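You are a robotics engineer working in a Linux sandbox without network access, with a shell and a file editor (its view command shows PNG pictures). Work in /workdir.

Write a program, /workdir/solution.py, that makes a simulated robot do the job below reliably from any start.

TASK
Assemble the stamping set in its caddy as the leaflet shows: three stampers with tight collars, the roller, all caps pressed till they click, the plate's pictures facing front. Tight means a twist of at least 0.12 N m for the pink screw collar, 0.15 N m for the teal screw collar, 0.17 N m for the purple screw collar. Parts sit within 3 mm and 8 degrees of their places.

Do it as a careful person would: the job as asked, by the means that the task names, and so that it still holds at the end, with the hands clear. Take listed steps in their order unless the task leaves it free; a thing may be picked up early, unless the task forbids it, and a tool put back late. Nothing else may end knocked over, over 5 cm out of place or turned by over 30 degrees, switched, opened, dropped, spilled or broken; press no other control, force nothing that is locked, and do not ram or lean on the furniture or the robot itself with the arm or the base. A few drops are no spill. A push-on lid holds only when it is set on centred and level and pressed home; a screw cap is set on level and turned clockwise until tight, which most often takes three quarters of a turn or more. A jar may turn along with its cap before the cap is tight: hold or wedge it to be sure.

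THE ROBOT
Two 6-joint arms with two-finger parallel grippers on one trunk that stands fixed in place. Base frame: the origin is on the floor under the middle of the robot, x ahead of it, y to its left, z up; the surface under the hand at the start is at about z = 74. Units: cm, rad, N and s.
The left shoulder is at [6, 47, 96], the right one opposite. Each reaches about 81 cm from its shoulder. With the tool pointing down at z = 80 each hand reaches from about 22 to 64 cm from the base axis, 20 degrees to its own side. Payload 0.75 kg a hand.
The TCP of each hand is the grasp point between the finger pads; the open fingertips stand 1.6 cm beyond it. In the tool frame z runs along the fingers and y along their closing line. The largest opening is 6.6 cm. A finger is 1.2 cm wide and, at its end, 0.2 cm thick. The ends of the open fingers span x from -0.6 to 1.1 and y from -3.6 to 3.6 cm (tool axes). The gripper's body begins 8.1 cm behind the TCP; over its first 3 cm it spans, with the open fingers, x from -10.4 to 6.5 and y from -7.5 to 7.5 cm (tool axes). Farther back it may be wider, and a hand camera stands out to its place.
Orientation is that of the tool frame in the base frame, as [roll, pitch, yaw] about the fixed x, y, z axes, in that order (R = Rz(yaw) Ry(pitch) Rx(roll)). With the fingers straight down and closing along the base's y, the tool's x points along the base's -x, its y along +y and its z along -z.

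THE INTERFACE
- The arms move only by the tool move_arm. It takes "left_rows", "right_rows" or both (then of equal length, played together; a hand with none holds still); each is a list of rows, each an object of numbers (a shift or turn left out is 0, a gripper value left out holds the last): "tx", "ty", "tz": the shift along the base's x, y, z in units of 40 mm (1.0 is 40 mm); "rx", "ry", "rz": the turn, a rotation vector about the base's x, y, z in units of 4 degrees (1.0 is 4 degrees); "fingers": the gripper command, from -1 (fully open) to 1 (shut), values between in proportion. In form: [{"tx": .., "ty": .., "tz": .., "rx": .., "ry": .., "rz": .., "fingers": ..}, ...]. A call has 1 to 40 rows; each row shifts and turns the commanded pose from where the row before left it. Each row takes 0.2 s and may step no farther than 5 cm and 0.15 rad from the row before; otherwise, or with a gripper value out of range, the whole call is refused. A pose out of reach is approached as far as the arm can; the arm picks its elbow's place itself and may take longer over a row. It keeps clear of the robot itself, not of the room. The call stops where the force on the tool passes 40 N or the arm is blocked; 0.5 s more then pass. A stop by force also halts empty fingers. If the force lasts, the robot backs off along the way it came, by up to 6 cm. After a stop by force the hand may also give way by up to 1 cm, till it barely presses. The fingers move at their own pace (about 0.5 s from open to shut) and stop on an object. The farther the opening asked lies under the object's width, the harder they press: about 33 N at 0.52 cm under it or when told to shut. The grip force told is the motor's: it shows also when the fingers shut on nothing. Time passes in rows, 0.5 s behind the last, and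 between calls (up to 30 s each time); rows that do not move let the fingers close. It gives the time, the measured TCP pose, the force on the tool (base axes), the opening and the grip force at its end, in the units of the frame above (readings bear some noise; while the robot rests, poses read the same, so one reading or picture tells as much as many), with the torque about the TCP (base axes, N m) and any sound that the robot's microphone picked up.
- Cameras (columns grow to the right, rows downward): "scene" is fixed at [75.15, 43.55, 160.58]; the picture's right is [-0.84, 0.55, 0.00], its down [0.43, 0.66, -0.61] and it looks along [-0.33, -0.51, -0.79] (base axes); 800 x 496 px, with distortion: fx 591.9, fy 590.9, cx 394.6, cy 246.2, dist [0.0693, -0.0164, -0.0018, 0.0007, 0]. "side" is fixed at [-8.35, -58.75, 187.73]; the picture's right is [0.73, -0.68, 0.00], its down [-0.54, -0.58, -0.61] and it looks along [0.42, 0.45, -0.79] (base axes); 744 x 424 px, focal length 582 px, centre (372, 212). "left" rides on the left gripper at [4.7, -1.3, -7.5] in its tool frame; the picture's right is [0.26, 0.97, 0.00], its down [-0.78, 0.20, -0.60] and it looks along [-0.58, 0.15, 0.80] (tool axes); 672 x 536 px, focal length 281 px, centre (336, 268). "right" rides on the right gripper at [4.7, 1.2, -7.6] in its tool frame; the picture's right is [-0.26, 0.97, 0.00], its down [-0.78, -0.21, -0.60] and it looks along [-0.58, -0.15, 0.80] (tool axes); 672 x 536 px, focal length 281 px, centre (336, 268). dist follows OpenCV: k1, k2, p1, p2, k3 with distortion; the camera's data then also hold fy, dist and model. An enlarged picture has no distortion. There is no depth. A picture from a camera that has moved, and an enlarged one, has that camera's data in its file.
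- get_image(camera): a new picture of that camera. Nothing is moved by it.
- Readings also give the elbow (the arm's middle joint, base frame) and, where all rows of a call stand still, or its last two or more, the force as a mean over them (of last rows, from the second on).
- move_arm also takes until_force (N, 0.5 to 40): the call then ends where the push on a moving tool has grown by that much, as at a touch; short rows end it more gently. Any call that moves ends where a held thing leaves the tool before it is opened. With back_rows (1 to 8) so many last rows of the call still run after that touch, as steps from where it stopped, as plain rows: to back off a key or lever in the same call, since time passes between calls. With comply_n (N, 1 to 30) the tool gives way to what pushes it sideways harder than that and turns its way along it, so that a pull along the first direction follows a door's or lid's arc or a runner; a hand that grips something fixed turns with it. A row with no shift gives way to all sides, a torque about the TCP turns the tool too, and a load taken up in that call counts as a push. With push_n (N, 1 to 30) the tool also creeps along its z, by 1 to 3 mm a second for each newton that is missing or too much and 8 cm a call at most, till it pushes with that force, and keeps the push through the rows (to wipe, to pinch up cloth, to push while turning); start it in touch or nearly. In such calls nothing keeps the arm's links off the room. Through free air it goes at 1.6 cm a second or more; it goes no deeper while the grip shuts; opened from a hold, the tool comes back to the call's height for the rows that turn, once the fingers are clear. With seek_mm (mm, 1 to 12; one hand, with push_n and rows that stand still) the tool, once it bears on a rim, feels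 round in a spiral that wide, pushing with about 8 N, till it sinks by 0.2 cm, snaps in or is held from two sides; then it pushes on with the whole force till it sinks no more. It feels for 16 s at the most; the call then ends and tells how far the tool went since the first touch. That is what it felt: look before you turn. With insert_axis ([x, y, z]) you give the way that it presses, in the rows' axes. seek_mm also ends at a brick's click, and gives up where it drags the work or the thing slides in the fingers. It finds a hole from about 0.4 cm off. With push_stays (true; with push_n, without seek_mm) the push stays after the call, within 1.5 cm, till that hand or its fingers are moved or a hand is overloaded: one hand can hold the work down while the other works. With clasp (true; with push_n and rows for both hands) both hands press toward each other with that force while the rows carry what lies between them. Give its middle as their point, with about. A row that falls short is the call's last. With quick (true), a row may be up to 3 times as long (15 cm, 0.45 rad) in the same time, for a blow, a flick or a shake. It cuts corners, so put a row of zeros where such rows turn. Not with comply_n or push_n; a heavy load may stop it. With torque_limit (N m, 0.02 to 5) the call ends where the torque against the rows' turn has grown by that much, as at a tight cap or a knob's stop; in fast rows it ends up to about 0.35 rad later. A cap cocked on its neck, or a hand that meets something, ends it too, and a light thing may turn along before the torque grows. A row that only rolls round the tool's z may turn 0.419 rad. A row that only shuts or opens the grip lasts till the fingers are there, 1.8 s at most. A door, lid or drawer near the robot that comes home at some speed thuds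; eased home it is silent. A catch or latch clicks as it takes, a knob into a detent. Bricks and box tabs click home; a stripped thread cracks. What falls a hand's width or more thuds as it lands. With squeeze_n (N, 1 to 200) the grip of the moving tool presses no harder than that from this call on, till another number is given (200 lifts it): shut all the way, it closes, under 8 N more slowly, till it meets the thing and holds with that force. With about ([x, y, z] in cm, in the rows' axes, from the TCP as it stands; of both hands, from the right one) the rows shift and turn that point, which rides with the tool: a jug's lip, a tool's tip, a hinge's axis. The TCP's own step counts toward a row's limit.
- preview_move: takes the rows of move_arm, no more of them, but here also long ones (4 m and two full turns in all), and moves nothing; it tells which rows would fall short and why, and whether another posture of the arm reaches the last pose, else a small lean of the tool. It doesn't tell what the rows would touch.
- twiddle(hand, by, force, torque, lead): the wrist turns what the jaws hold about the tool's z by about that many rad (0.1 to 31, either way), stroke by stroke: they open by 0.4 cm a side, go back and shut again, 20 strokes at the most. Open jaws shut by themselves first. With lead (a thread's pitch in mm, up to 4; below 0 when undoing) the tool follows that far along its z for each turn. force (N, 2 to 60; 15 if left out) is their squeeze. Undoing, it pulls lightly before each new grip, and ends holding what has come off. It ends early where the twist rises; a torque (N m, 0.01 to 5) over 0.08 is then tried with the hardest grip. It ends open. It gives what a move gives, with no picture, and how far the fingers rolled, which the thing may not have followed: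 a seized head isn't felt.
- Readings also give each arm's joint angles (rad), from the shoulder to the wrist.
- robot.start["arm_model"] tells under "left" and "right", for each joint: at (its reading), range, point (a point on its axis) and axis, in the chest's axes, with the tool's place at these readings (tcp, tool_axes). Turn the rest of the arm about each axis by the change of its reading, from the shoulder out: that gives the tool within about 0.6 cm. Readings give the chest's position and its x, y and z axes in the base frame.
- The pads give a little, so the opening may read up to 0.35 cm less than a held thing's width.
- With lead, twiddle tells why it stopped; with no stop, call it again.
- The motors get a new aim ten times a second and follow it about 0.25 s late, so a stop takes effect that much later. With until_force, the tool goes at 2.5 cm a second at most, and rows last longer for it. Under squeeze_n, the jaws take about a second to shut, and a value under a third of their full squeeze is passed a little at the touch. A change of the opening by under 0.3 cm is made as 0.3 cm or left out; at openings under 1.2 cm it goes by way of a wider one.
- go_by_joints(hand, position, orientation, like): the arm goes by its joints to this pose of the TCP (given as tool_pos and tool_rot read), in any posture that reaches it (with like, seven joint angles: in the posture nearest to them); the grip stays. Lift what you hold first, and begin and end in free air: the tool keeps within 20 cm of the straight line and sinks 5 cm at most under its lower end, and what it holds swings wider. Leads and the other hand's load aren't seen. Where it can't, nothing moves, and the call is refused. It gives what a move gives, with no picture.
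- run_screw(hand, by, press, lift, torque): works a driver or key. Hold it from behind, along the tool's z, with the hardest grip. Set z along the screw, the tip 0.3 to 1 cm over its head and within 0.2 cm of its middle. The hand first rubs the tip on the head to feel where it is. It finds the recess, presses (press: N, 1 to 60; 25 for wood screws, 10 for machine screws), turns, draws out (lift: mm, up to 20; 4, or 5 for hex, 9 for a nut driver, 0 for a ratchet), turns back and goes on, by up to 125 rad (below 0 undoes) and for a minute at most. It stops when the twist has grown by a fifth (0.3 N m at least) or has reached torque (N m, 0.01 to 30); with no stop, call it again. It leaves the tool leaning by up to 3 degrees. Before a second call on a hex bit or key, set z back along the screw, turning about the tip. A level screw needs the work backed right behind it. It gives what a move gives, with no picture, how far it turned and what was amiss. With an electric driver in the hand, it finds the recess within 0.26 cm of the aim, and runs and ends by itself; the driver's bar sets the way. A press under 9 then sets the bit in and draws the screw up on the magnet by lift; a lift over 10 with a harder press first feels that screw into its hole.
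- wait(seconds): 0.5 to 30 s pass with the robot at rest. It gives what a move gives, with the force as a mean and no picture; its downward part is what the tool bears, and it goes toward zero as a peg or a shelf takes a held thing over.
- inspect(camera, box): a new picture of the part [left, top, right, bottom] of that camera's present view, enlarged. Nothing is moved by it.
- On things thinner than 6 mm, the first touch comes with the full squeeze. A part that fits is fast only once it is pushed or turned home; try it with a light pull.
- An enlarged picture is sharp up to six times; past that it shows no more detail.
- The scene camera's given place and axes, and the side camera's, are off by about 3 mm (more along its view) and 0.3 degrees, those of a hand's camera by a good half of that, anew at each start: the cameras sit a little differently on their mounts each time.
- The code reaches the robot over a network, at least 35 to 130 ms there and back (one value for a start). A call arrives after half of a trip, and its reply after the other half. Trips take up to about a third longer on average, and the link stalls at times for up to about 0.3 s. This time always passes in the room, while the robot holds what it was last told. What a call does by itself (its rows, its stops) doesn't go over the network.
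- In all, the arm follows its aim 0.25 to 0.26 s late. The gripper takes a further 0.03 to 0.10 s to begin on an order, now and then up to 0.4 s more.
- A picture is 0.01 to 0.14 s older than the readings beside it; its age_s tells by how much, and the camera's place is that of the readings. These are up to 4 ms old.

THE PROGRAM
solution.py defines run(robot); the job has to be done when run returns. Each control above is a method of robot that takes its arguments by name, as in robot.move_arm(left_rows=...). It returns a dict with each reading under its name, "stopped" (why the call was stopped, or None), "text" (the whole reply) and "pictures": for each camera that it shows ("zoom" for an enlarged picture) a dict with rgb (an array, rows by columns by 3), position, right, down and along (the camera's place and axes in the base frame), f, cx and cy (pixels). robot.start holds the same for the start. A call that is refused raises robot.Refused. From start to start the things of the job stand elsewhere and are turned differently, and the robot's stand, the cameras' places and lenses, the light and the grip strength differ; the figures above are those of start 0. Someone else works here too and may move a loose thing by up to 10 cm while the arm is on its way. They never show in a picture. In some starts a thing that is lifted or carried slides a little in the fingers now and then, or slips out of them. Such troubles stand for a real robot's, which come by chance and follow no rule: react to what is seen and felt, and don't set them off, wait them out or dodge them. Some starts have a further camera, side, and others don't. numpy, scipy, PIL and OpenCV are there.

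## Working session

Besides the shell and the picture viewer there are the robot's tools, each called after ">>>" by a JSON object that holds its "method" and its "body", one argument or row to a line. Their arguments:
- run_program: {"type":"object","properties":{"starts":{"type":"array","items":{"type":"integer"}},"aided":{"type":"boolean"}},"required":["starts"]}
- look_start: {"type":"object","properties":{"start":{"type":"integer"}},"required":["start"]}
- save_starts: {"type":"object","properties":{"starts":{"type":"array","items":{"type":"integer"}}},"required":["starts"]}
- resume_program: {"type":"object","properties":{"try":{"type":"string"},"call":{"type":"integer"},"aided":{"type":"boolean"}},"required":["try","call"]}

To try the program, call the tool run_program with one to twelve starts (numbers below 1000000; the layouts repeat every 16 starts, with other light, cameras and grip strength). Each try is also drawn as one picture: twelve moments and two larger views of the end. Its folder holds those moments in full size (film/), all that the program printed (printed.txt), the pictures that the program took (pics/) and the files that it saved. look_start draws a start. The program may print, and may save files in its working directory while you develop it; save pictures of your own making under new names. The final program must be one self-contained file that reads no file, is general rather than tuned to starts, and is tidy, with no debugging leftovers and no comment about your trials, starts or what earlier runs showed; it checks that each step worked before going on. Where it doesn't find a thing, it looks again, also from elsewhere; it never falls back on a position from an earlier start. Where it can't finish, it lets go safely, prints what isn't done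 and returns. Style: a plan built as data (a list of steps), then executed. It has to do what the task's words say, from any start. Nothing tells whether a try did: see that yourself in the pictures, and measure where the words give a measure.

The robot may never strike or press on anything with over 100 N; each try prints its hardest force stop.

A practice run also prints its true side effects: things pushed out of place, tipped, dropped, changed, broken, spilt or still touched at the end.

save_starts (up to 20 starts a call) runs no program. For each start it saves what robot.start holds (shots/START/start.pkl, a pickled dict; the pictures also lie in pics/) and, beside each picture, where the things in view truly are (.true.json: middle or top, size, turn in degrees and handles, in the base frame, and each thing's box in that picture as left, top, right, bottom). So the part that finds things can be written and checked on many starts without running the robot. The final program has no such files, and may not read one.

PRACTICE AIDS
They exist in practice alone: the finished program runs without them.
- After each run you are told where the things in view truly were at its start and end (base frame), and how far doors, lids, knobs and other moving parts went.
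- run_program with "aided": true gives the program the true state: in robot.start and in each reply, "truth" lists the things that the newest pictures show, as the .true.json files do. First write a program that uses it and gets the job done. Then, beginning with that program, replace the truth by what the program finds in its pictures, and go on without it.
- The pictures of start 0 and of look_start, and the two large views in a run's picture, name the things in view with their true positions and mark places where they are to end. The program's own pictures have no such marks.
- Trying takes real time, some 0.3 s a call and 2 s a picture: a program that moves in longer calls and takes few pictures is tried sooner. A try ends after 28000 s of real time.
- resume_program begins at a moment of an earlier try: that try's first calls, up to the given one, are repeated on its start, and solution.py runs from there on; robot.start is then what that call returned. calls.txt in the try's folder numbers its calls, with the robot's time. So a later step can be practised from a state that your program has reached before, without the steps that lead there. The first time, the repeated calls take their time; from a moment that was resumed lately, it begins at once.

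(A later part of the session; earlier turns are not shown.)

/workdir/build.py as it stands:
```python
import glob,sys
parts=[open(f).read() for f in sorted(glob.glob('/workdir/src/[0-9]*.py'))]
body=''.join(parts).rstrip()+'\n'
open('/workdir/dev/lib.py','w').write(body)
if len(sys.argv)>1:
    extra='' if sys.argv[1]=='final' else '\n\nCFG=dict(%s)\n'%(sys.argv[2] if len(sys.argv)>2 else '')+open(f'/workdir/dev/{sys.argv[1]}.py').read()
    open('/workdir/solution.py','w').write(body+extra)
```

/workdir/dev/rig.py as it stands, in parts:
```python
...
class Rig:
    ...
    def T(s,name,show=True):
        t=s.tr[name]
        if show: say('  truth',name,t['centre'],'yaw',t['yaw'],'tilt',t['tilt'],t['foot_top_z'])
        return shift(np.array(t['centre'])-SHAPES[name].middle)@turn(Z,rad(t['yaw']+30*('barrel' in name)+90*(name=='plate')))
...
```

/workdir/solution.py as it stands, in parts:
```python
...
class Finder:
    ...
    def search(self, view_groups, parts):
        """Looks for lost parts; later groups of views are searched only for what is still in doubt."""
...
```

```bash
cd /workdir; cat src/50_hand.py
```

```text
# ---------------------------------------------------------------- a hand

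FULL_OPENING, FULL_SQUEEZE = 6.6, 200
PAD = np.array([0.45, 0.0, 0.9])
FINGERTIP, FINGER_END = np.array([0.85, 0.0, 1.5]), np.array([0.45, 0.0, 1.5])
# Sections of a finger in the tool frame: z, x from and to, inner and outer face beyond half the opening.
FINGER = np.array([(1.5, -0.15, 1.05, 0.0, 0.25), (-5.5, -2.2, 3.1, 0.5, 2.7), (-8.1, -2.2, 3.1, 0.5, 2.7)])
# The rail, the two camera blocks and the wrist: opposite corners in the tool frame.
GRIPPER_BOXES = np.array([[(-2.2, -7.5, -11), (3.1, 7.5, -8)], [(4.2, -2.4, -10.2), (6.5, 2.4, -7.9)],
                          [(-11.4, -2.5, -15), (-6, 2.5, -10.5)], [(-3.7, -3, -23), (2.5, 3, -11)]])
JOINT_STIFFNESS = np.array([150.0, 330.0, 220.0, 40.0, 85.0, 12.0])
ROW_KEYS, ROW_UNITS = ('tx', 'ty', 'tz', 'rx', 'ry', 'rz'), np.r_[[4.0] * 3, [rad(4.0)] * 3]


def finger_corners(opening, side):
    return np.array([(x, side * (opening / 2 + y), z) for z, *sizes in FINGER for x in sizes[:2] for y in sizes[2:]])


def finger_points(opening):
    """Points all over both fingers, in the tool frame."""
    points = []
    for z in (1.5, 0.7, -0.3, -1.5, -3.0, -5.5, -8.1):
        _, back, front, inner, outer = (np.interp(-z, -FINGER[:, 0], column) for column in FINGER.T)
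        points += [(x, side * (opening / 2 + y), z)
                   for x in np.linspace(back, front, 3) for y in (inner, outer) for side in (-1, 1)]
    return np.array(points)


def box_points(low, high):
    """Points on the faces of a box."""
    grid = np.array(list(itertools.product(*(np.linspace(a, b, int((b - a) / 3.1) + 2) for a, b in zip(low, high)))))
    return grid[(np.isclose(grid, low) | np.isclose(grid, high)).any(1)]


GRIPPER_BODY = np.concatenate([box_points(*box) for box in GRIPPER_BOXES])


def gripper_points(opening):
    return np.r_[finger_points(opening), GRIPPER_BODY]


def sticking(q):
    """Middle and half width of the band, from a joint's aim, in which friction lets it come to rest."""
    weight = gravity_torque(q)
    middle = np.array([0, 3.5, 8, 0, -1, 1]) + np.array([0, 1.84, 0, 13, 10, 0]) * weight
    half = np.array([3, 4.5, 7.5, 3, 4, 3]) + np.array([0, 1.06, 0, 0, 0, 0]) * np.abs(weight)
    return middle / 1000, half / 1000


class Link:
    """The robot, its latest readings and the sounds heard so far."""

    def __init__(self, robot):
        self.robot, self.reading, self.sounds = robot, robot.start, []

    def call(self, control, **arguments):
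        try:
            reply = getattr(self.robot, control)(**arguments)
        except self.robot.Refused as refusal:
            raise Trouble(f'{control} was refused: {refusal}') from refusal
        if 'left_tool_pos' in reply:
            self.reading = reply
        self.sounds += [line for line in reply.get('text', '').splitlines() if line.startswith('heard')]
        return reply

    def picture(self, camera, box=None):
        if box is None:
            return self.call('get_image', camera=camera)['pictures'][camera]
        return self.call('inspect', camera=camera, box=[int(round(v)) for v in box])['pictures']['zoom']


class Hand:
    """Moves one arm. Poses are true ones: the arm model stands between them and the readings.

    The intent is where the joints are meant to be. The aim, which the robot is told, lies beyond it
    by their sag, by their friction (side says which way each last ran) and by the trim that landing finds.
    """

    def __init__(self, link, name):
        self.link, self.name, self.left = link, name, 1 if name == 'left' else -1
        start = link.reading
        shoulder = np.add(start['arm_model'][name]['point'][1], start['chest position'])
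        picture = start['pictures'][name] if name in start['pictures'] else link.picture(name)
        self.model = ArmModel(shoulder, inv(self.read_pose) @ upright_pose(camera_of(picture)))
        self.intent = self.aim = self.q
        self.side, self.trim, self.fix = np.zeros(6), np.zeros(6), np.eye(4)
        self.part, self.hold, self.first_hold = None, None, None
        self.hold_score, self.hold_in_doubt, self.bumped = 0.0, False, False
        self.parking, self.parked = None, False

    def reading(self, key):
        return np.array(self.link.reading[f'{self.name}_{key}'], float)

    @property
    def read_pose(self):
        return make_pose(self.reading('tool_pos'), Rotation.from_euler('xyz', self.reading('tool_rot')).as_matrix())

    @property
    def q(self):
        return self.model.joints_as_read(self.read_pose)

    @property
    def pose(self):
        return self.pose_at(self.q)

    @property
    def opening(self):
        return float(self.reading('width'))

    @property
    def slide(self):
        """How far the held part has slid between the pads since it was taken up."""
        return norm(apply(inv(self.hold), PAD[None]) - apply(inv(self.first_hold), PAD[None]))

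    def pose_at(self, q):
        return self.fix @ self.model.tool(q)

    def solve(self, pose):
        return self.model.solve(inv(self.fix) @ pose)

    def hulls(self, q):
        """Corners of convex bodies that enclose the gripper and the arm at these joint angles."""
        elbow, wrist, _ = chain(q)
        joints = self.model.shoulder + np.array([np.zeros(3), elbow, wrist])
        links = [np.r_[a + 5.5 * BOX_CORNERS, b + 5.5 * BOX_CORNERS] for a, b in zip(joints, joints[1:])]
        boxes = [box.mean(0) + BOX_CORNERS * (box[1] - box[0] + 2) / 2 for box in GRIPPER_BOXES]
        fingers = [finger_corners(self.opening, side) for side in (-1, 1)]
        return links + [apply(self.pose_at(q), body) for body in boxes + fingers]

    def send(self, aims, opening=None, **options):
        """Sends one row for each aim; after a stop the arm is left where it is."""
        for first in range(0, len(aims), 40):
            batch = chain(np.array([self.aim, *aims[first:first + 40]]))[2]
            rows = [dict(zip(ROW_KEYS, map(float, step))) for step in twist_to(batch[:-1], batch[1:]) / ROW_UNITS]
            if opening is not None:
                rows[0]['fingers'] = float(np.clip(1 - 2 * opening / FULL_OPENING, -1, 1))
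            stopped = self.link.call('move_arm', **{self.name + '_rows': rows}, **options)['stopped']
            self.aim = aims[first:first + 40][-1]
            if stopped:
                self.anchor()
                raise Stopped(stopped)

    def restate(self):
        """Tells the robot the aim anew, since rows tell only steps and their errors add up."""
        pose = self.model.as_read(self.aim)
        try:
            self.link.call('go_by_joints', hand=self.name, position=pose[:3, 3].tolist(),
                           orientation=Rotation.from_matrix(pose[:3, :3]).as_euler('xyz').tolist(),
                           like=self.reading('joint angles').tolist())
        except Trouble:
            return False
        return True

    def anchor(self):
        """Holds the arm where it is."""
        self.intent, self.side = self.q, np.zeros(6)
        self.aim = self.intent - sticking(self.intent)[0]
        if not self.restate():
            self.aim = self.q

    def aims_along(self, path, push):
        """Aims that take the joints along a path while the tool pushes down with this force."""
        corners = np.array([self.intent, *path])
        fine = np.concatenate([np.linspace(a, b, int(np.abs(b - a).max() / 0.01) + 3)[1:]
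                               for a, b in zip(corners, corners[1:])])
        sides = []
        for step in np.diff(fine, axis=0, prepend=corners[:1]):
            self.side = np.clip(self.side + step / 0.003, -1, 1)
            sides.append(self.side)
        self.intent = fine[-1]
        middle, half = sticking(fine)
        aims = fine - middle + np.array(sides) * half - self.trim
        return aims - np.array([jacobian(q)[2] for q in fine]) * push / 100 / JOINT_STIFFNESS if push else aims

    def rows_along(self, path, speed, spin=0.13, push=0.0):
        """The aims of rows that follow a path by at most speed cm and spin rad each."""
        aims = np.r_[self.aim[None], self.aims_along(path, push)]
        steps = twist_to(chain(aims[:-1])[2], chain(aims[1:])[2])
        effort = np.max([norm(steps[:, :3], axis=1) / speed, norm(steps[:, 3:], axis=1) / spin,
                         np.abs(np.diff(aims, axis=0)).max(1) / 0.2], 0)
        run = np.r_[0, np.cumsum(effort + 1e-9)]
        places = np.linspace(0, run[-1], int(np.ceil(run[-1])) + 1)[1:]
        return list(np.array([np.interp(places, run, angles) for angles in aims.T]).T)

    def follow(self, path, speed=3.0, spin=0.13, push=0.0):
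        aims = self.rows_along(path, speed, spin, push)
        self.parked = False
        self.send(aims + aims[-1:])

    def joints_for(self, pose):
        """Joint angles for a pose, or poses; at a joint's limit the pads keep their place and the tool turns instead."""
        def miss(angles):
            return twist_to(self.pose_at(angles) @ shift(PAD), pose @ shift(PAD)) * [1, 1, 1, 4, 4, 4]

        if pose.ndim > 2:
            return np.array([self.joints_for(each) for each in pose])
        exact = self.solve(pose)
        q = np.clip(exact, *JOINT_STOPS)
        return q if (q == exact).all() else least_squares(miss, q, bounds=JOINT_STOPS, ftol=1e-4, max_nfev=30).x

    def glide(self, goal, speed=1.2, push=0.0):
        """Goes straight to a pose."""
        start = self.pose_at(self.intent)
        twist = twist_to(start, goal)
        count = int(max(norm(twist[:3]) / 0.7, norm(twist[3:]) / 0.08)) + 1
        self.follow(self.joints_for(nudge(start, np.linspace(0, 1, count + 1)[1:, None] * twist)), speed, 0.1, push)

    def rise(self, height):
        self.glide(shift(height * Z) @ self.pose_at(self.intent))

    def set_fingers(self, opening, squeeze=FULL_SQUEEZE):
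        self.send([self.aim] * 2, opening, squeeze_n=squeeze)

    def relax(self):
        """Stops pushing and pulling."""
        self.intent, self.side = self.q, np.zeros(6)
        self.follow([self.intent], 0.8)

    def land(self, goal, point=PAD, tolerance=0.06, tries=4, onward=(0, 0, -1.2, 0, 0, 0)):
        """Comes to a pose in free air till this point of the tool is there.

        The joints stick, so each try backs off and comes in with every joint running as it will for the onward twist.
        """
        target = self.joints_for(goal)
        way = np.linalg.solve(jacobian(target), onward)
        way *= min(1.0, 0.1 / np.abs(way).max())
        run_up = way + np.where(way < -1e-3, -1, 1) * np.maximum(0.012 - np.abs(way), 0)
        for attempt in range(tries):
            self.follow([target - run_up], 1.5, 0.1)
            self.follow([target - way / 2, target], 0.45, 0.03)
            error = (apply(self.pose, point[None]) - apply(goal, point[None]))[0]
            if norm(error[:2]) < tolerance and abs(error[2]) < 2.5 * tolerance:
                break
            if attempt < tries - 1:
                self.trim = np.clip(self.trim + (self.q - target) * (0.7 if attempt else 1.0), -0.03, 0.03)
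```

```bash
cd /workdir; python build.py final; cat > dev/unused.py <<'EOF'
import ast,collections,re
src=open('/workdir/solution.py').read(); T=ast.parse(src)
loads=collections.Counter()
for n in ast.walk(T):
    if isinstance(n,ast.Name) and isinstance(n.ctx,ast.Load): loads[n.id]+=1
    if isinstance(n,ast.Attribute) and isinstance(n.ctx,ast.Load): loads[n.attr]+=1
    if isinstance(n,ast.Constant) and isinstance(n.value,str): loads[n.value]+=1
for n in ast.walk(T):
    if isinstance(n,(ast.FunctionDef,ast.ClassDef)) and not loads[n.name] and not n.name.startswith('__'): print('def',n.name)
    if isinstance(n,(ast.Import,ast.ImportFrom)):
        for a in n.names:
            if not loads[a.asname or a.name]: print('import',a.name)
    if isinstance(n,ast.Attribute) and isinstance(n.ctx,ast.Store) and not loads[n.attr]: print('attr',n.attr)
for n in T.body:
    if isinstance(n,ast.Assign):
        for t in ast.walk(n):
            if isinstance(t,ast.Name) and isinstance(t.ctx,ast.Store) and not loads[t.id]: print('const',t.id)
for f in ast.walk(T):
    if isinstance(f,ast.FunctionDef):
        L={n.id for n in ast.walk(f) if isinstance(n,ast.Name) and isinstance(n.ctx,ast.Load)}
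        S={n.id for n in ast.walk(f) if isinstance(n,ast.Name) and isinstance(n.ctx,ast.Store)}|{a.arg for a in f.args.args}
        if S-L-{'_','self'}: print('local',f.name,S-L-{'_','self'})
        # defaults never overridden
print(max(map(len,src.splitlines())), sum(len(l)>125 for l in src.splitlines()))
print([l for l in src.splitlines() if re.search(r'\b(trial|start \d|runs?\b|debug|TODO|found that|showed)',l) and ('#' in l or '"""' in l)])
EOF
python dev/unused.py; cat src/10_geometry.py | head -50; cat src/20_arm.py | head -60
```

```text
138 22
['    """A fitted pose, how well it explains the picture in all, and the share of its edges that showed."""']
"""Assembles the stamping set in its caddy.

Lengths are in cm, angles in rad, forces in N. A pose is a 4 x 4 matrix.
"""
import itertools
from collections import Counter
from contextlib import contextmanager, suppress
from dataclasses import dataclass, field, replace
from functools import partial

import cv2
import numpy as np
from scipy.optimize import least_squares
from scipy.spatial.transform import Rotation

# ---------------------------------------------------------------- geometry

X, Y, Z = np.eye(3)
DOWN = np.diag([-1.0, 1.0, -1.0, 1.0])
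rad = np.radians
norm = np.linalg.norm
inv = np.linalg.inv


def unit(vector):
    return vector / np.maximum(norm(vector, axis=-1, keepdims=True), 1e-12)


def make_pose(position, rotation=np.eye(3)):
    position, rotation = np.asarray(position, float), np.asarray(rotation, float)
    pose = np.zeros(np.broadcast_shapes(position.shape[:-1], rotation.shape[:-2]) + (4, 4))
    pose[..., :3, :3], pose[..., :3, 3], pose[..., 3, 3] = rotation, position, 1.0
    return pose


def rotation_of(vector):
    vector = np.asarray(vector, float)
    return Rotation.from_rotvec(vector.reshape(-1, 3)).as_matrix().reshape(vector.shape + (3,))


def turn(axis, angle):
    """Pose that turns about an axis through the origin."""
    return make_pose(np.zeros(3), rotation_of(np.asarray(angle, float)[..., None] * axis))


def shift(vector):
    return make_pose(vector)


def apply(pose, points):
# ---------------------------------------------------------------- arm model

UPPER_ARM, FOREARM, HAND = np.hypot(30.0, 6.0), 30.0, 20.0
ELBOW_STRAIGHT = np.arctan2(6.0, 30.0)
WRIST_TO_TOOL = turn(Y, -np.pi / 2) @ DOWN
JOINT_LOW = np.array([-3.0, -1.75, ELBOW_STRAIGHT + 0.24, -2.0, 0.25, -2.9])
JOINT_HIGH = np.array([3.0, 1.19, 2.75, 2.0, 2.12, 2.9])
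JOINT_STOPS = (JOINT_LOW - 0.08, JOINT_HIGH + 0.03)
CALIBRATION_SPREAD = np.r_[0.02, 0.02, 0.02, 0.06, 0.03, 0.07, [0.004] * 6, [0.17] * 3, [0.003] * 3, 0.6, 0.6, 0.4]
UNMODELLED_SPREAD = np.r_[[0.07] * 3, [0.003] * 3]


def chain(q):
    """Elbow, wrist and tool pose, all from the shoulder, at these joint angles."""
    yaw = turn(Z, q[..., 0])
    elbow = (yaw @ turn(Y, q[..., 1] + ELBOW_STRAIGHT - np.pi / 2))[..., :3, 0] * UPPER_ARM
    forearm = yaw @ turn(Y, q[..., 1] + q[..., 2] - np.pi / 2)
    wrist = elbow + forearm[..., :3, 0] * FOREARM
    tool = forearm @ turn(X, q[..., 3]) @ turn(Y, q[..., 4]) @ turn(X, q[..., 5]) @ WRIST_TO_TOOL
    tool[..., :3, 3] = wrist + tool[..., :3, 2] * HAND
    return elbow, wrist, tool


def joints_of(tool):
    """Joint angles for a tool pose from the shoulder; out of reach, the elbow is straight."""
    wrist = tool[..., :3, 3] - tool[..., :3, 2] * HAND
    stretch = ((wrist ** 2).sum(-1) - UPPER_ARM ** 2 - FOREARM ** 2) / (2 * UPPER_ARM * FOREARM)
    bend = np.arccos(np.clip(stretch, -1, 1))
    rise = (np.arctan2(wrist[..., 2], norm(wrist[..., :2], axis=-1))
            + np.arctan2(FOREARM * np.sin(bend), UPPER_ARM + FOREARM * np.cos(bend)))
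    waist, shoulder, elbow = heading(wrist), np.pi / 2 - ELBOW_STRAIGHT - rise, bend + ELBOW_STRAIGHT
    forearm = turn(Z, waist) @ turn(Y, shoulder + elbow - np.pi / 2)
    rest = np.swapaxes(forearm, -1, -2) @ tool @ WRIST_TO_TOOL.T
    return np.stack([waist, shoulder, elbow, np.arctan2(rest[..., 1, 0], -rest[..., 2, 0]),
                     np.arccos(np.clip(rest[..., 0, 0], -1, 1)),
                     np.arctan2(rest[..., 0, 1], rest[..., 0, 2])], -1)


def jacobian(q):
    step = 1e-5
    return twist_to(chain(q)[2], chain(q + step * np.eye(6))[2]).T / step


def gravity_torque(q):
    """Rough torque (N m) of the arm's own weight at each joint."""
    def energy(angles):
        elbow, wrist, tool = chain(angles)
        return 0.0981 * (0.85 * elbow[..., 2] + 1.45 * wrist[..., 2] + 8 * tool[..., 2, 2])
    step = 1e-4
    return (energy(q)[..., None] - energy(q[..., None, :] + step * np.eye(6))) / step


def lifted(q, angle):
    """Joint angles with the wrist raised about the shoulder by this angle and the tool turned as before."""
    tool = chain(q)[2]
    tool[..., :3, 3] += chain(q - angle * np.eye(6)[1])[1] - chain(q)[1]
    return np.clip(joints_of(tool), *JOINT_STOPS)


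def within_limits(q):
```

```bash
cd /workdir; cp -r src tmp/src_053; python build.py rec "troubles=14"
```

```text
(no output)
```

>>> {"method": "run_program", "body": {
  "starts": [195,196,197,198,199,200,201,202,203,205,206,207],
  "aided": true
}}

```text
start 195: the program ran to its end; ended at 2241 s after 1473 calls; force stops 1, the hardest at 40 N; side effects: none; picture: runs/053_start195/film.png
truly, at the start (base frame, cm): pink stamper barrel middle [62.1, 22.0, 77.4], turned -79.0 degrees; small jelly head middle [47.8, 10.1, 76.0], turned 8.0 degrees; teal stamper barrel middle [55.6, 24.1, 77.4], turned 148.0 degrees; medium jelly head middle [44.3, 5.3, 76.0], turned 128.0 degrees; purple stamper barrel middle [35.5, 20.4, 77.4], turned 30.0 degrees; large jelly head middle [35.3, 13.6, 76.0], turned -4.0 degrees; roller handle middle [67.0, -34.7, 79.8], turned 60.0 degrees; refill roll middle [51.9, -33.0, 77.2], turned 138.0 degrees; winter picture plate middle [37.4, -16.5, 77.8], turned -90.0 degrees; pink screw collar middle [59.0, -26.0, 75.6], turned -90.0 degrees; pink dust cap middle [37.5, -32.7, 75.8], turned -93.0 degrees; teal screw collar middle [44.5, -34.5, 75.6], turned -90.0 degrees; teal dust cap middle [37.0, -1.2, 75.8], turned 89.0 degrees; purple screw collar middle [44.5, -26.2, 75.6], turned -90.0 degrees; purple dust cap middle [37.7, 5.0, 75.8], turned -90.0 degrees; yellow end cap middle [51.7, -26.2, 75.4], turned -90.0 degrees
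truly, at the end (base frame, cm): pink stamper barrel middle [51.4, 3.3, 78.2], turned -93.0 degrees; teal stamper barrel middle [51.4, -3.1, 78.2], turned 148.0 degrees; purple stamper barrel middle [51.4, -10.3, 78.2], turned -31.0 degrees; roller handle middle [51.3, -17.3, 81.0], turned -38.0 degrees; refill roll middle [51.3, -17.3, 83.5], turned -19.0 degrees; winter picture plate middle [57.0, -6.5, 78.6], turned -90.0 degrees; pink screw collar middle [51.4, 3.3, 80.8], turned -37.0 degrees; pink dust cap middle [51.4, 3.3, 82.1], turned 44.0 degrees; teal screw collar middle [51.4, -3.1, 80.8], turned 15.0 degrees; teal dust cap middle [51.4, -3.1, 82.1], turned 12.0 degrees; purple screw collar middle [51.4, -10.3, 80.8], turned 143.0 degrees; purple dust cap middle [51.4, -10.3, 82.1], turned 80.0 degrees; yellow end cap middle [51.3, -17.3, 86.6], turned 150.0 degrees
put the purple barrel: stopped in row 15 (left hand): the held thing left the tool; the commanded pose is now the measured one
press the purple cap: the purple cap did not click
done 24 of 24 calls 1473 real 1551 ['0#82 stopped in row 15 (left hand): the held thing left the tool; the comma', '13#1028 the purple cap did not click']

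start 196: the program ran to its end; ended at 2172 s after 1470 calls; force stops 0; side effects: none; picture: runs/053_start196/film.png
truly, at the start (base frame, cm): pink stamper barrel middle [57.8, 14.1, 77.4], turned 91.0 degrees; small jelly head middle [53.3, 21.9, 76.0], turned -150.0 degrees; teal stamper barrel middle [63.1, -9.4, 77.4], turned 105.0 degrees; medium jelly head middle [47.3, 23.3, 76.0], turned 104.0 degrees; purple stamper barrel middle [36.2, 28.4, 77.4], turned 137.0 degrees; large jelly head middle [36.0, 21.0, 76.0], turned -167.0 degrees; roller handle middle [71.6, -29.0, 79.8], turned -120.0 degrees; refill roll middle [53.0, -31.1, 77.2], turned 72.0 degrees; winter picture plate middle [37.4, -11.5, 77.8], turned -90.0 degrees; pink screw collar middle [59.2, -19.7, 75.6], turned 77.0 degrees; pink dust cap middle [37.3, -29.5, 75.8], turned -90.0 degrees; teal screw collar middle [44.5, -29.5, 75.6], turned -90.0 degrees; teal dust cap middle [37.3, 1.0, 75.8], turned -90.0 degrees; purple screw collar middle [46.1, -20.7, 75.6], turned -94.0 degrees; purple dust cap middle [37.7, 10.0, 75.8], turned -90.0 degrees; yellow end cap middle [51.7, -21.2, 75.4], turned -90.0 degrees
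truly, at the end (base frame, cm): pink stamper barrel middle [51.6, 8.3, 78.2], turned 27.0 degrees; teal stamper barrel middle [51.6, 1.9, 78.2], turned 148.0 degrees; purple stamper barrel middle [51.5, -5.2, 78.2], turned 28.0 degrees; roller handle middle [51.5, -12.3, 81.0], turned -64.0 degrees; refill roll middle [51.6, -12.2, 83.5], turned 85.0 degrees; winter picture plate middle [57.2, -1.5, 78.6], turned -90.0 degrees; pink screw collar middle [51.6, 8.3, 80.8], turned 52.0 degrees; pink dust cap middle [51.6, 8.3, 82.1], turned 31.0 degrees; teal screw collar middle [51.6, 1.9, 80.8], turned 13.0 degrees; teal dust cap middle [51.6, 1.9, 82.1], turned -39.0 degrees; purple screw collar middle [51.5, -5.3, 80.8], turned -8.0 degrees; purple dust cap middle [51.5, -5.3, 82.1], turned -75.0 degrees; yellow end cap middle [51.5, -12.3, 86.6], turned 171.0 degrees
put the teal collar: the teal collar does not sit right
done 24 of 24 calls 1470 real 1501 ['8#540 the teal collar does not sit right']

start 197: the program ran to its end; ended at 2293 s after 1526 calls; force stops 0; side effects: none; picture: runs/053_start197/film.png
truly, at the start (base frame, cm): pink stamper barrel middle [56.5, 14.0, 75.2], turned 112.0 degrees; small jelly head middle [38.9, 16.7, 76.0], turned -84.0 degrees; teal stamper barrel middle [56.2, 0.2, 75.6], turned 90.0 degrees; medium jelly head middle [34.5, 22.9, 76.0], turned 22.0 degrees; purple stamper barrel middle [41.0, 28.8, 77.4], turned -13.0 degrees; large jelly head middle [27.8, 19.2, 76.0], turned -146.0 degrees; roller handle middle [59.4, -32.4, 75.9], turned 111.0 degrees; refill roll middle [43.6, -28.8, 77.2], turned 37.0 degrees; winter picture plate middle [27.4, -11.5, 77.8], turned -90.0 degrees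; pink screw collar middle [49.6, -23.0, 75.6], turned -40.0 degrees; pink dust cap middle [27.3, -29.5, 75.8], turned -90.0 degrees; teal screw collar middle [35.4, -29.9, 75.6], turned 141.0 degrees; teal dust cap middle [27.9, -4.6, 75.8], turned -24.0 degrees; purple screw collar middle [34.5, -21.2, 75.6], turned -90.0 degrees; purple dust cap middle [29.1, 4.4, 75.8], turned 59.0 degrees; yellow end cap middle [41.7, -21.2, 75.4], turned -90.0 degrees
truly, at the end (base frame, cm): pink stamper barrel middle [41.7, 8.3, 78.2], turned 88.0 degrees; teal stamper barrel middle [41.6, 1.9, 78.2], turned 27.0 degrees; purple stamper barrel middle [41.6, -5.3, 78.2], turned 89.0 degrees; roller handle middle [41.6, -12.3, 81.0], turned -51.0 degrees; refill roll middle [41.6, -12.3, 83.5], turned 11.0 degrees; winter picture plate middle [47.1, -1.6, 78.6], turned -90.0 degrees; pink screw collar middle [41.7, 8.3, 80.8], turned 32.0 degrees; pink dust cap middle [41.7, 8.3, 82.1], turned -141.0 degrees; teal screw collar middle [41.6, 1.9, 80.8], turned -97.0 degrees; teal dust cap middle [41.6, 1.9, 82.1], turned -27.0 degrees; purple screw collar middle [41.6, -5.3, 80.8], turned 57.0 degrees; purple dust cap middle [41.6, -5.3, 82.1], turned 27.0 degrees; yellow end cap middle [41.6, -12.3, 86.7], turned 106.0 degrees; wrist cushion middle [40.9, 65.3, 75.9], turned -88.0 degrees
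done 24 of 24 calls 1526 real 1656 []

start 198: the program ran to its end; ended at 2327 s after 1486 calls; force stops 0; side effects: none; picture: runs/053_start198/film.png
truly, at the start (base frame, cm): pink stamper barrel middle [65.0, 12.3, 76.6], turned 11.0 degrees; small jelly head middle [40.4, 18.3, 76.0], turned 147.0 degrees; teal stamper barrel middle [68.5, 22.0, 75.6], turned 79.0 degrees; medium jelly head middle [42.4, 29.2, 76.0], turned -47.0 degrees; purple stamper barrel middle [51.7, 25.2, 77.4], turned -99.0 degrees; large jelly head middle [49.9, 18.3, 76.0], turned -124.0 degrees; roller handle middle [70.5, -31.9, 75.9], turned -110.0 degrees; refill roll middle [51.7, -29.2, 77.2], turned -90.0 degrees; winter picture plate middle [37.4, -11.5, 77.8], turned -90.0 degrees; pink screw collar middle [59.0, -21.0, 75.6], turned -90.0 degrees; pink dust cap middle [37.3, -29.5, 75.8], turned -90.0 degrees; teal screw collar middle [44.5, -29.5, 75.6], turned -90.0 degrees; teal dust cap middle [37.3, 1.0, 75.8], turned -90.0 degrees; purple screw collar middle [45.1, -19.3, 75.6], turned 13.0 degrees; purple dust cap middle [37.3, 8.8, 75.8], turned -160.0 degrees; yellow end cap middle [51.7, -21.2, 75.4], turned -90.0 degrees
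truly, at the end (base frame, cm): pink stamper barrel middle [51.6, 8.3, 78.2], turned -32.0 degrees; teal stamper barrel middle [51.6, 1.9, 78.2], turned 87.0 degrees; purple stamper barrel middle [51.6, -5.2, 78.2], turned -91.0 degrees; roller handle middle [51.5, -12.3, 81.0], turned -134.0 degrees; refill roll middle [51.5, -12.2, 83.5], turned -56.0 degrees; winter picture plate middle [57.2, -1.5, 78.6], turned -90.0 degrees; pink screw collar middle [51.6, 8.3, 80.8], turned -28.0 degrees; pink dust cap middle [51.6, 8.3, 82.1], turned -153.0 degrees; teal screw collar middle [51.6, 1.9, 80.8], turned -26.0 degrees; teal dust cap middle [51.6, 1.9, 82.1], turned -41.0 degrees; purple screw collar middle [51.6, -5.2, 80.8], turned 109.0 degrees; purple dust cap middle [51.6, -5.2, 82.1], turned -178.0 degrees; yellow end cap middle [51.5, -12.2, 86.6], turned 158.0 degrees
done 24 of 24 calls 1486 real 1616 []

start 199: the program ran to its end; ended at 1941 s after 1346 calls; force stops 0; side effects: none; picture: runs/053_start199/film.png
truly, at the start (base frame, cm): pink stamper barrel middle [51.6, 8.8, 77.4], turned -75.0 degrees; small jelly head middle [34.7, 19.0, 76.0], turned 67.0 degrees; teal stamper barrel middle [58.0, -15.6, 77.4], turned 19.0 degrees; medium jelly head middle [41.1, 11.1, 76.0], turned -145.0 degrees; purple stamper barrel middle [44.4, 19.3, 77.4], turned -10.0 degrees; large jelly head middle [29.7, 6.2, 76.0], turned -3.0 degrees; roller handle middle [62.0, -41.5, 79.8], turned -87.0 degrees; refill roll middle [45.4, -39.2, 77.2], turned 111.0 degrees; winter picture plate middle [32.4, -21.5, 77.8], turned -90.0 degrees; pink screw collar middle [54.0, -31.0, 75.6], turned -90.0 degrees; pink dust cap middle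 [32.3, -39.5, 75.8], turned -90.0 degrees; teal screw collar middle [39.5, -39.5, 75.6], turned -90.0 degrees; teal dust cap middle [34.0, -8.3, 75.8], turned -157.0 degrees; purple screw collar middle [37.8, -29.3, 75.6], turned 103.0 degrees; purple dust cap middle [32.7, 0.0, 75.8], turned -90.0 degrees; yellow end cap middle [46.7, -31.2, 75.4], turned -90.0 degrees
truly, at the end (base frame, cm): pink stamper barrel middle [46.7, -1.8, 78.2], turned -34.0 degrees; small jelly head middle [46.7, -1.7, 81.2], turned -28.0 degrees; teal stamper barrel middle [46.7, -8.2, 78.2], turned -30.0 degrees; medium jelly head middle [46.7, -8.2, 81.2], turned -101.0 degrees; purple stamper barrel middle [46.6, -15.4, 78.2], turned 28.0 degrees; large jelly head middle [46.6, -15.4, 81.2], turned -118.0 degrees; roller handle middle [46.6, -22.4, 81.0], turned 111.0 degrees; refill roll middle [46.6, -22.3, 83.5], turned -60.0 degrees; winter picture plate middle [52.2, -11.6, 78.6], turned -90.0 degrees; pink screw collar middle [46.7, -1.8, 80.8], turned 143.0 degrees; pink dust cap middle [46.7, -1.8, 82.1], turned 44.0 degrees; teal screw collar middle [46.7, -8.2, 80.8], turned -60.0 degrees; teal dust cap middle [46.7, -8.2, 82.1], turned -128.0 degrees; purple screw collar middle [46.6, -15.4, 80.8], turned -101.0 degrees; purple dust cap middle [46.6, -15.4, 82.1], turned 117.0 degrees; yellow end cap middle [46.6, -22.4, 86.6], turned 104.0 degrees
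put the purple barrel: the purple barrel does not sit right
done 24 of 24 calls 1346 real 1427 ['0#133 the purple barrel does not sit right']

start 200: the program ran to its end; ended at 2142 s after 1411 calls; force stops 0; side effects: none; picture: runs/053_start200/film.png
truly, at the start (base frame, cm): pink stamper barrel middle [57.5, -9.6, 77.4], turned 97.0 degrees; small jelly head middle [30.1, -0.2, 76.0], turned -18.0 degrees; teal stamper barrel middle [58.3, 12.5, 77.4], turned -132.0 degrees; medium jelly head middle [39.1, 2.9, 76.0], turned -167.0 degrees; purple stamper barrel middle [46.7, 20.2, 77.4], turned -99.0 degrees; large jelly head middle [34.3, 20.0, 76.0], turned -14.0 degrees; roller handle middle [56.4, -31.4, 80.6], turned 166.0 degrees; refill roll middle [46.7, -34.2, 77.2], turned -90.0 degrees; winter picture plate middle [32.4, -16.5, 77.8], turned -90.0 degrees; pink screw collar middle [54.0, -26.0, 75.6], turned -90.0 degrees; pink dust cap middle [31.5, -32.9, 75.8], turned 134.0 degrees; teal screw collar middle [39.5, -34.5, 75.6], turned -90.0 degrees; teal dust cap middle [30.7, -6.4, 75.8], turned 0.0 degrees; purple screw collar middle [39.2, -27.6, 75.6], turned -15.0 degrees; purple dust cap middle [32.7, 5.0, 75.8], turned -90.0 degrees; yellow end cap middle [46.7, -26.2, 75.4], turned -90.0 degrees
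truly, at the end (base frame, cm): pink stamper barrel middle [46.6, 3.3, 78.2], turned 87.0 degrees; teal stamper barrel middle [46.5, -3.1, 78.2], turned 148.0 degrees; purple stamper barrel middle [46.5, -10.3, 78.2], turned -31.0 degrees; roller handle middle [46.5, -17.3, 81.0], turned 57.0 degrees; refill roll middle [46.4, -17.2, 83.5], turned 108.0 degrees; winter picture plate middle [52.1, -6.5, 78.6], turned -90.0 degrees; pink screw collar middle [46.6, 3.3, 80.8], turned -37.0 degrees; pink dust cap middle [46.6, 3.3, 82.1], turned -100.0 degrees; teal screw collar middle [46.5, -3.1, 80.8], turned -9.0 degrees; teal dust cap middle [46.5, -3.1, 82.1], turned 62.0 degrees; purple screw collar middle [46.5, -10.3, 80.8], turned 165.0 degrees; purple dust cap middle [46.5, -10.3, 82.1], turned 156.0 degrees; yellow end cap middle [46.5, -17.3, 86.6], turned 105.0 degrees; grey parts board middle [43.5, -7.0, 75.3], turned -90.0 degrees
done 24 of 24 calls 1411 real 1514 []

start 201: the program ran to its end; ended at 2170 s after 1431 calls; force stops 0; side effects: none; picture: runs/053_start201/film.png
truly, at the start (base frame, cm): pink stamper barrel middle [51.1, 17.3, 77.4], turned 67.0 degrees; small jelly head middle [30.0, -10.6, 76.0], turned -83.0 degrees; teal stamper barrel middle [62.3, 24.3, 76.6], turned -156.0 degrees; medium jelly head middle [28.1, 28.1, 75.2], turned 107.0 degrees; purple stamper barrel middle [37.7, 26.6, 77.0], turned 172.0 degrees; large jelly head middle [45.9, 17.8, 76.0], turned -168.0 degrees; roller handle middle [55.3, -45.0, 75.9], turned 171.0 degrees; refill roll middle [46.7, -34.2, 77.2], turned -90.0 degrees; winter picture plate middle [32.4, -16.5, 77.8], turned -90.0 degrees; pink screw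 collar middle [54.0, -26.0, 75.6], turned -90.0 degrees; pink dust cap middle [32.3, -34.5, 75.8], turned -90.0 degrees; teal screw collar middle [39.5, -34.5, 75.6], turned -90.0 degrees; teal dust cap middle [32.6, -5.0, 75.8], turned -176.0 degrees; purple screw collar middle [38.4, -24.2, 75.6], turned 102.0 degrees; purple dust cap middle [32.7, 5.0, 75.8], turned -90.0 degrees; yellow end cap middle [48.3, -24.7, 75.4], turned -52.0 degrees
truly, at the end (base frame, cm): pink stamper barrel middle [46.6, 3.3, 78.2], turned 26.0 degrees; teal stamper barrel middle [46.5, -3.1, 78.2], turned 147.0 degrees; purple stamper barrel middle [46.4, -10.3, 78.2], turned 28.0 degrees; roller handle middle [46.4, -17.3, 81.0], turned -51.0 degrees; refill roll middle [46.4, -17.3, 83.5], turned 152.0 degrees; winter picture plate middle [52.1, -6.5, 78.6], turned -90.0 degrees; pink screw collar middle [46.6, 3.3, 80.8], turned -89.0 degrees; pink dust cap middle [46.6, 3.3, 82.1], turned -115.0 degrees; teal screw collar middle [46.5, -3.1, 80.8], turned 147.0 degrees; teal dust cap middle [46.5, -3.1, 82.1], turned 84.0 degrees; purple screw collar middle [46.4, -10.3, 80.8], turned -54.0 degrees; purple dust cap middle [46.4, -10.3, 82.1], turned -111.0 degrees; yellow end cap middle [46.4, -17.3, 86.6], turned -89.0 degrees
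put the teal jelly: the teal jelly is not where it was
done 24 of 24 calls 1431 real 1543 ['4#295 the teal jelly is not where it was']

start 202: the program ran to its end; ended at 2188 s after 1483 calls; force stops 0; side effects: none; picture: runs/053_start202/film.png
truly, at the start (base frame, cm): pink stamper barrel middle [54.7, 23.8, 76.6], turned -31.0 degrees; small jelly head middle [27.6, 23.2, 76.0], turned -139.0 degrees; teal stamper barrel middle [58.7, 0.7, 75.6], turned -111.0 degrees; medium jelly head middle [42.0, 21.3, 76.0], turned 24.0 degrees; purple stamper barrel middle [28.4, 35.0, 76.0], turned 3.0 degrees; large jelly head middle [35.1, 15.6, 76.0], turned -171.0 degrees; roller handle middle [50.9, -26.4, 80.6], turned -65.0 degrees; refill roll middle [40.4, -30.8, 77.2], turned 106.0 degrees; winter picture plate middle [27.4, -11.5, 77.8], turned -90.0 degrees; pink screw collar middle [49.0, -21.0, 75.6], turned -90.0 degrees; pink dust cap middle [27.3, -29.5, 75.8], turned -90.0 degrees; teal screw collar middle [34.5, -29.5, 75.6], turned -90.0 degrees; teal dust cap middle [28.0, -4.6, 75.8], turned 23.0 degrees; purple screw collar middle [34.5, -21.2, 75.6], turned -90.0 degrees; purple dust cap middle [27.7, 10.0, 75.8], turned -90.0 degrees; yellow end cap middle [41.7, -21.2, 75.4], turned -90.0 degrees
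truly, at the end (base frame, cm): pink stamper barrel middle [41.6, 8.3, 78.2], turned 29.0 degrees; teal stamper barrel middle [41.6, 1.9, 78.2], turned -151.0 degrees; purple stamper barrel middle [41.5, -5.3, 78.2], turned 89.0 degrees; roller handle middle [41.5, -12.3, 81.0], turned 126.0 degrees; refill roll middle [41.6, -12.2, 83.5], turned -58.0 degrees; winter picture plate middle [47.1, -1.5, 78.6], turned -90.0 degrees; pink screw collar middle [41.6, 8.3, 80.8], turned 4.0 degrees; pink dust cap middle [41.6, 8.3, 82.1], turned -139.0 degrees; teal screw collar middle [41.6, 1.9, 80.8], turned 147.0 degrees; teal dust cap middle [41.6, 1.9, 82.1], turned 22.0 degrees; purple screw collar middle [41.5, -5.3, 80.8], turned 117.0 degrees; purple dust cap middle [41.5, -5.3, 82.1], turned -1.0 degrees; yellow end cap middle [41.5, -12.3, 86.7], turned 158.0 degrees; grey parts board middle [38.5, -2.0, 75.3], turned -90.0 degrees; stamping caddy middle [43.4, -2.0, 75.9], turned -90.0 degrees
put the teal barrel: the fingers have met something on the way down
done 24 of 24 calls 1483 real 1580 ['1#78 the fingers have met something on the way down']

start 203: the program ran to its end; ended at 2168 s after 1477 calls; force stops 0; side effects: none; picture: runs/053_start203/film.png
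truly, at the start (base frame, cm): pink stamper barrel middle [67.7, 21.6, 75.2], turned 94.0 degrees; small jelly head middle [41.4, 15.2, 76.0], turned -146.0 degrees; teal stamper barrel middle [68.3, 15.7, 75.6], turned -89.0 degrees; medium jelly head middle [38.6, 26.6, 76.0], turned 89.0 degrees; purple stamper barrel middle [46.9, 26.7, 77.4], turned 105.0 degrees; large jelly head middle [51.9, 18.9, 76.0], turned -11.0 degrees; roller handle middle [36.4, -19.6, 80.6], turned -10.0 degrees; refill roll middle [51.7, -29.2, 77.2], turned -90.0 degrees; winter picture plate middle [37.4, -11.5, 77.8], turned -90.0 degrees; pink screw collar middle [59.0, -21.0, 75.6], turned -90.0 degrees; pink dust cap middle [37.3, -29.5, 75.8], turned -90.0 degrees; teal screw collar middle [44.5, -29.5, 75.6], turned -90.0 degrees; teal dust cap middle [37.3, 1.0, 75.8], turned -90.0 degrees; purple screw collar middle [46.1, -21.1, 75.6], turned -3.0 degrees; purple dust cap middle [37.7, 10.0, 75.8], turned -90.0 degrees; yellow end cap middle [51.7, -21.2, 75.4], turned -90.0 degrees
truly, at the end (base frame, cm): pink stamper barrel middle [51.5, 8.4, 78.2], turned 147.0 degrees; teal stamper barrel middle [51.5, 2.0, 78.2], turned -92.0 degrees; purple stamper barrel middle [51.5, -5.2, 78.2], turned 149.0 degrees; roller handle middle [51.5, -12.2, 81.0], turned -178.0 degrees; refill roll middle [51.5, -12.2, 83.5], turned -66.0 degrees; winter picture plate middle [57.3, -1.4, 78.6], turned -90.0 degrees; pink screw collar middle [51.5, 8.4, 80.8], turned -8.0 degrees; pink dust cap middle [51.5, 8.4, 82.1], turned -152.0 degrees; teal screw collar middle [51.5, 2.0, 80.8], turned -17.0 degrees; teal dust cap middle [51.5, 2.0, 82.1], turned -56.0 degrees; purple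 screw collar middle [51.5, -5.2, 80.8], turned -124.0 degrees; purple dust cap middle [51.5, -5.2, 82.1], turned -110.0 degrees; yellow end cap middle [51.5, -12.2, 86.6], turned 169.0 degrees
done 24 of 24 calls 1477 real 1559 []

start 205: the program ran to its end; ended at 2095 s after 1425 calls; force stops 0; side effects: none; picture: runs/053_start205/film.png
truly, at the start (base frame, cm): pink stamper barrel middle [59.8, 25.2, 76.6], turned -11.0 degrees; small jelly head middle [38.2, 4.0, 76.0], turned 179.0 degrees; teal stamper barrel middle [58.2, -13.3, 77.4], turned 100.0 degrees; medium jelly head middle [37.4, 13.2, 76.0], turned -69.0 degrees; purple stamper barrel middle [31.1, 26.2, 77.0], turned 12.0 degrees; large jelly head middle [31.8, 12.1, 76.0], turned 42.0 degrees; roller handle middle [60.3, -24.4, 79.8], turned 178.0 degrees; refill roll middle [46.7, -34.2, 77.2], turned -90.0 degrees; winter picture plate middle [32.4, -16.5, 77.8], turned -90.0 degrees; pink screw collar middle [54.0, -26.0, 75.6], turned -90.0 degrees; pink dust cap middle [32.3, -34.5, 75.8], turned -90.0 degrees; teal screw collar middle [41.0, -35.2, 75.6], turned 95.0 degrees; teal dust cap middle [32.2, -5.3, 75.8], turned -105.0 degrees; purple screw collar middle [39.5, -26.2, 75.6], turned -90.0 degrees; purple dust cap middle [32.7, 5.0, 75.8], turned -90.0 degrees; yellow end cap middle [45.4, -25.4, 75.4], turned 13.0 degrees
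truly, at the end (base frame, cm): pink stamper barrel middle [46.6, 3.3, 78.2], turned 27.0 degrees; teal stamper barrel middle [46.6, -3.1, 78.2], turned 148.0 degrees; purple stamper barrel middle [46.5, -10.3, 78.2], turned -152.0 degrees; roller handle middle [46.4, -17.3, 81.0], turned 80.0 degrees; refill roll middle [46.4, -17.3, 83.5], turned 97.0 degrees; winter picture plate middle [52.1, -6.5, 78.6], turned -91.0 degrees; pink screw collar middle [46.6, 3.3, 80.8], turned -8.0 degrees; pink dust cap middle [46.6, 3.3, 82.1], turned 29.0 degrees; teal screw collar middle [46.6, -3.1, 80.8], turned 97.0 degrees; teal dust cap middle [46.6, -3.1, 82.1], turned 24.0 degrees; purple screw collar middle [46.5, -10.3, 80.8], turned -148.0 degrees; purple dust cap middle [46.5, -10.3, 82.1], turned -112.0 degrees; yellow end cap middle [46.4, -17.3, 86.6], turned -151.0 degrees; grey parts board middle [43.5, -7.0, 75.3], turned -90.0 degrees
done 24 of 24 calls 1425 real 1434 []

start 206: the program ran to its end; ended at 2145 s after 1355 calls; force stops 0; side effects: none; picture: runs/053_start206/film.png
truly, at the start (base frame, cm): pink stamper barrel middle [50.5, 21.3, 77.4], turned -94.0 degrees; small jelly head middle [33.9, 18.4, 76.0], turned -98.0 degrees; teal stamper barrel middle [58.2, -20.1, 77.4], turned -36.0 degrees; medium jelly head middle [46.1, 17.4, 76.0], turned 75.0 degrees; purple stamper barrel middle [30.1, 13.7, 77.4], turned -8.0 degrees; large jelly head middle [44.1, 23.1, 76.0], turned 37.0 degrees; roller handle middle [54.0, -34.5, 80.6], turned -90.0 degrees; refill roll middle [46.7, -34.2, 77.2], turned -90.0 degrees; winter picture plate middle [32.4, -16.5, 77.8], turned -90.0 degrees; pink screw collar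 middle [54.0, -26.0, 75.6], turned -90.0 degrees; pink dust cap middle [32.3, -34.5, 75.8], turned -90.0 degrees; teal screw collar middle [39.5, -34.5, 75.6], turned -90.0 degrees; teal dust cap middle [30.5, -4.2, 75.8], turned -42.0 degrees; purple screw collar middle [39.5, -26.2, 75.6], turned -90.0 degrees; purple dust cap middle [32.7, 5.0, 75.8], turned -90.0 degrees; yellow end cap middle [46.7, -26.2, 75.4], turned -90.0 degrees
truly, at the end (base frame, cm): pink stamper barrel middle [46.6, 3.3, 78.2], turned 147.0 degrees; teal stamper barrel middle [46.6, -3.1, 78.2], turned 28.0 degrees; purple stamper barrel middle [46.5, -10.2, 78.2], turned -91.0 degrees; roller handle middle [46.5, -17.3, 81.0], turned 165.0 degrees; refill roll middle [46.5, -17.2, 83.5], turned 158.0 degrees; winter picture plate middle [52.0, -6.5, 78.6], turned -90.0 degrees; pink screw collar middle [46.6, 3.3, 80.8], turned 2.0 degrees; pink dust cap middle [46.6, 3.3, 82.1], turned -100.0 degrees; teal screw collar middle [46.6, -3.1, 80.8], turned -9.0 degrees; teal dust cap middle [46.6, -3.1, 82.1], turned -138.0 degrees; purple screw collar middle [46.5, -10.2, 80.8], turned 93.0 degrees; purple dust cap middle [46.5, -10.2, 82.1], turned 164.0 degrees; yellow end cap middle [46.5, -17.3, 86.6], turned -63.0 degrees; grey parts board middle [43.5, -7.0, 75.3], turned -90.0 degrees
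done 24 of 24 calls 1355 real 1481 []

start 207: the program ran to its end; ended at 2161 s after 1388 calls; force stops 0; side effects: none; picture: runs/053_start207/film.png
truly, at the start (base frame, cm): pink stamper barrel middle [52.4, 13.3, 77.4], turned -50.0 degrees; small jelly head middle [39.8, 4.0, 76.0], turned -9.0 degrees; teal stamper barrel middle [68.2, 22.1, 76.6], turned -85.0 degrees; medium jelly head middle [35.0, 26.9, 75.3], turned -177.0 degrees; purple stamper barrel middle [33.4, 17.6, 77.4], turned -167.0 degrees; large jelly head middle [46.6, 16.9, 76.0], turned 149.0 degrees; roller handle middle [59.8, -27.8, 79.8], turned -90.0 degrees; refill roll middle [46.7, -34.2, 77.2], turned -90.0 degrees; winter picture plate middle [32.4, -16.5, 77.8], turned -90.0 degrees; pink screw collar middle [54.3, -27.7, 75.6], turned 96.0 degrees; pink dust cap middle [32.3, -34.5, 75.8], turned -90.0 degrees; teal screw collar middle [39.5, -34.5, 75.6], turned -90.0 degrees; teal dust cap middle [31.2, -0.6, 75.8], turned -10.0 degrees; purple screw collar middle [38.5, -25.9, 75.6], turned 117.0 degrees; purple dust cap middle [32.7, 5.0, 75.8], turned -90.0 degrees; yellow end cap middle [46.7, -26.2, 75.4], turned -90.0 degrees
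truly, at the end (base frame, cm): pink stamper barrel middle [46.6, 3.3, 78.2], turned -33.0 degrees; teal stamper barrel middle [46.5, -3.1, 78.2], turned -90.0 degrees; purple stamper barrel middle [46.5, -10.2, 78.2], turned 89.0 degrees; roller handle middle [46.4, -17.3, 81.0], turned -176.0 degrees; refill roll middle [46.5, -17.3, 83.5], turned 103.0 degrees; winter picture plate middle [52.1, -6.5, 78.6], turned -90.0 degrees; pink screw collar middle [46.6, 3.3, 80.8], turned 175.0 degrees; pink dust cap middle [46.6, 3.3, 82.1], turned 30.0 degrees; teal screw collar middle [46.5, -3.1, 80.8], turned 37.0 degrees; teal dust cap middle [46.5, -3.1, 82.1], turned -147.0 degrees; purple screw collar middle [46.5, -10.2, 80.8], turned 116.0 degrees; purple dust cap middle [46.5, -10.2, 82.1], turned 157.0 degrees; yellow end cap middle [46.4, -17.3, 86.6], turned 155.0 degrees; grey parts board middle [43.5, -7.0, 75.3], turned -90.0 degrees
done 24 of 24 calls 1388 real 1439 []
```

```bash
cd /workdir; python build.py final; python dev/unused.py; wc solution.py; python -c "import ast;ast.parse(open('solution.py').read())"; grep -n "open(\|pickle\|truth" solution.py | head; cp solution.py tmp/solution_054.py; md5sum solution.py
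```

```text
138 22
['    """A fitted pose, how well it explains the picture in all, and the share of its edges that showed."""']
  2722  15909 136986 solution.py
67ac34f1db65602dba638e9954e87ae4  solution.py
```

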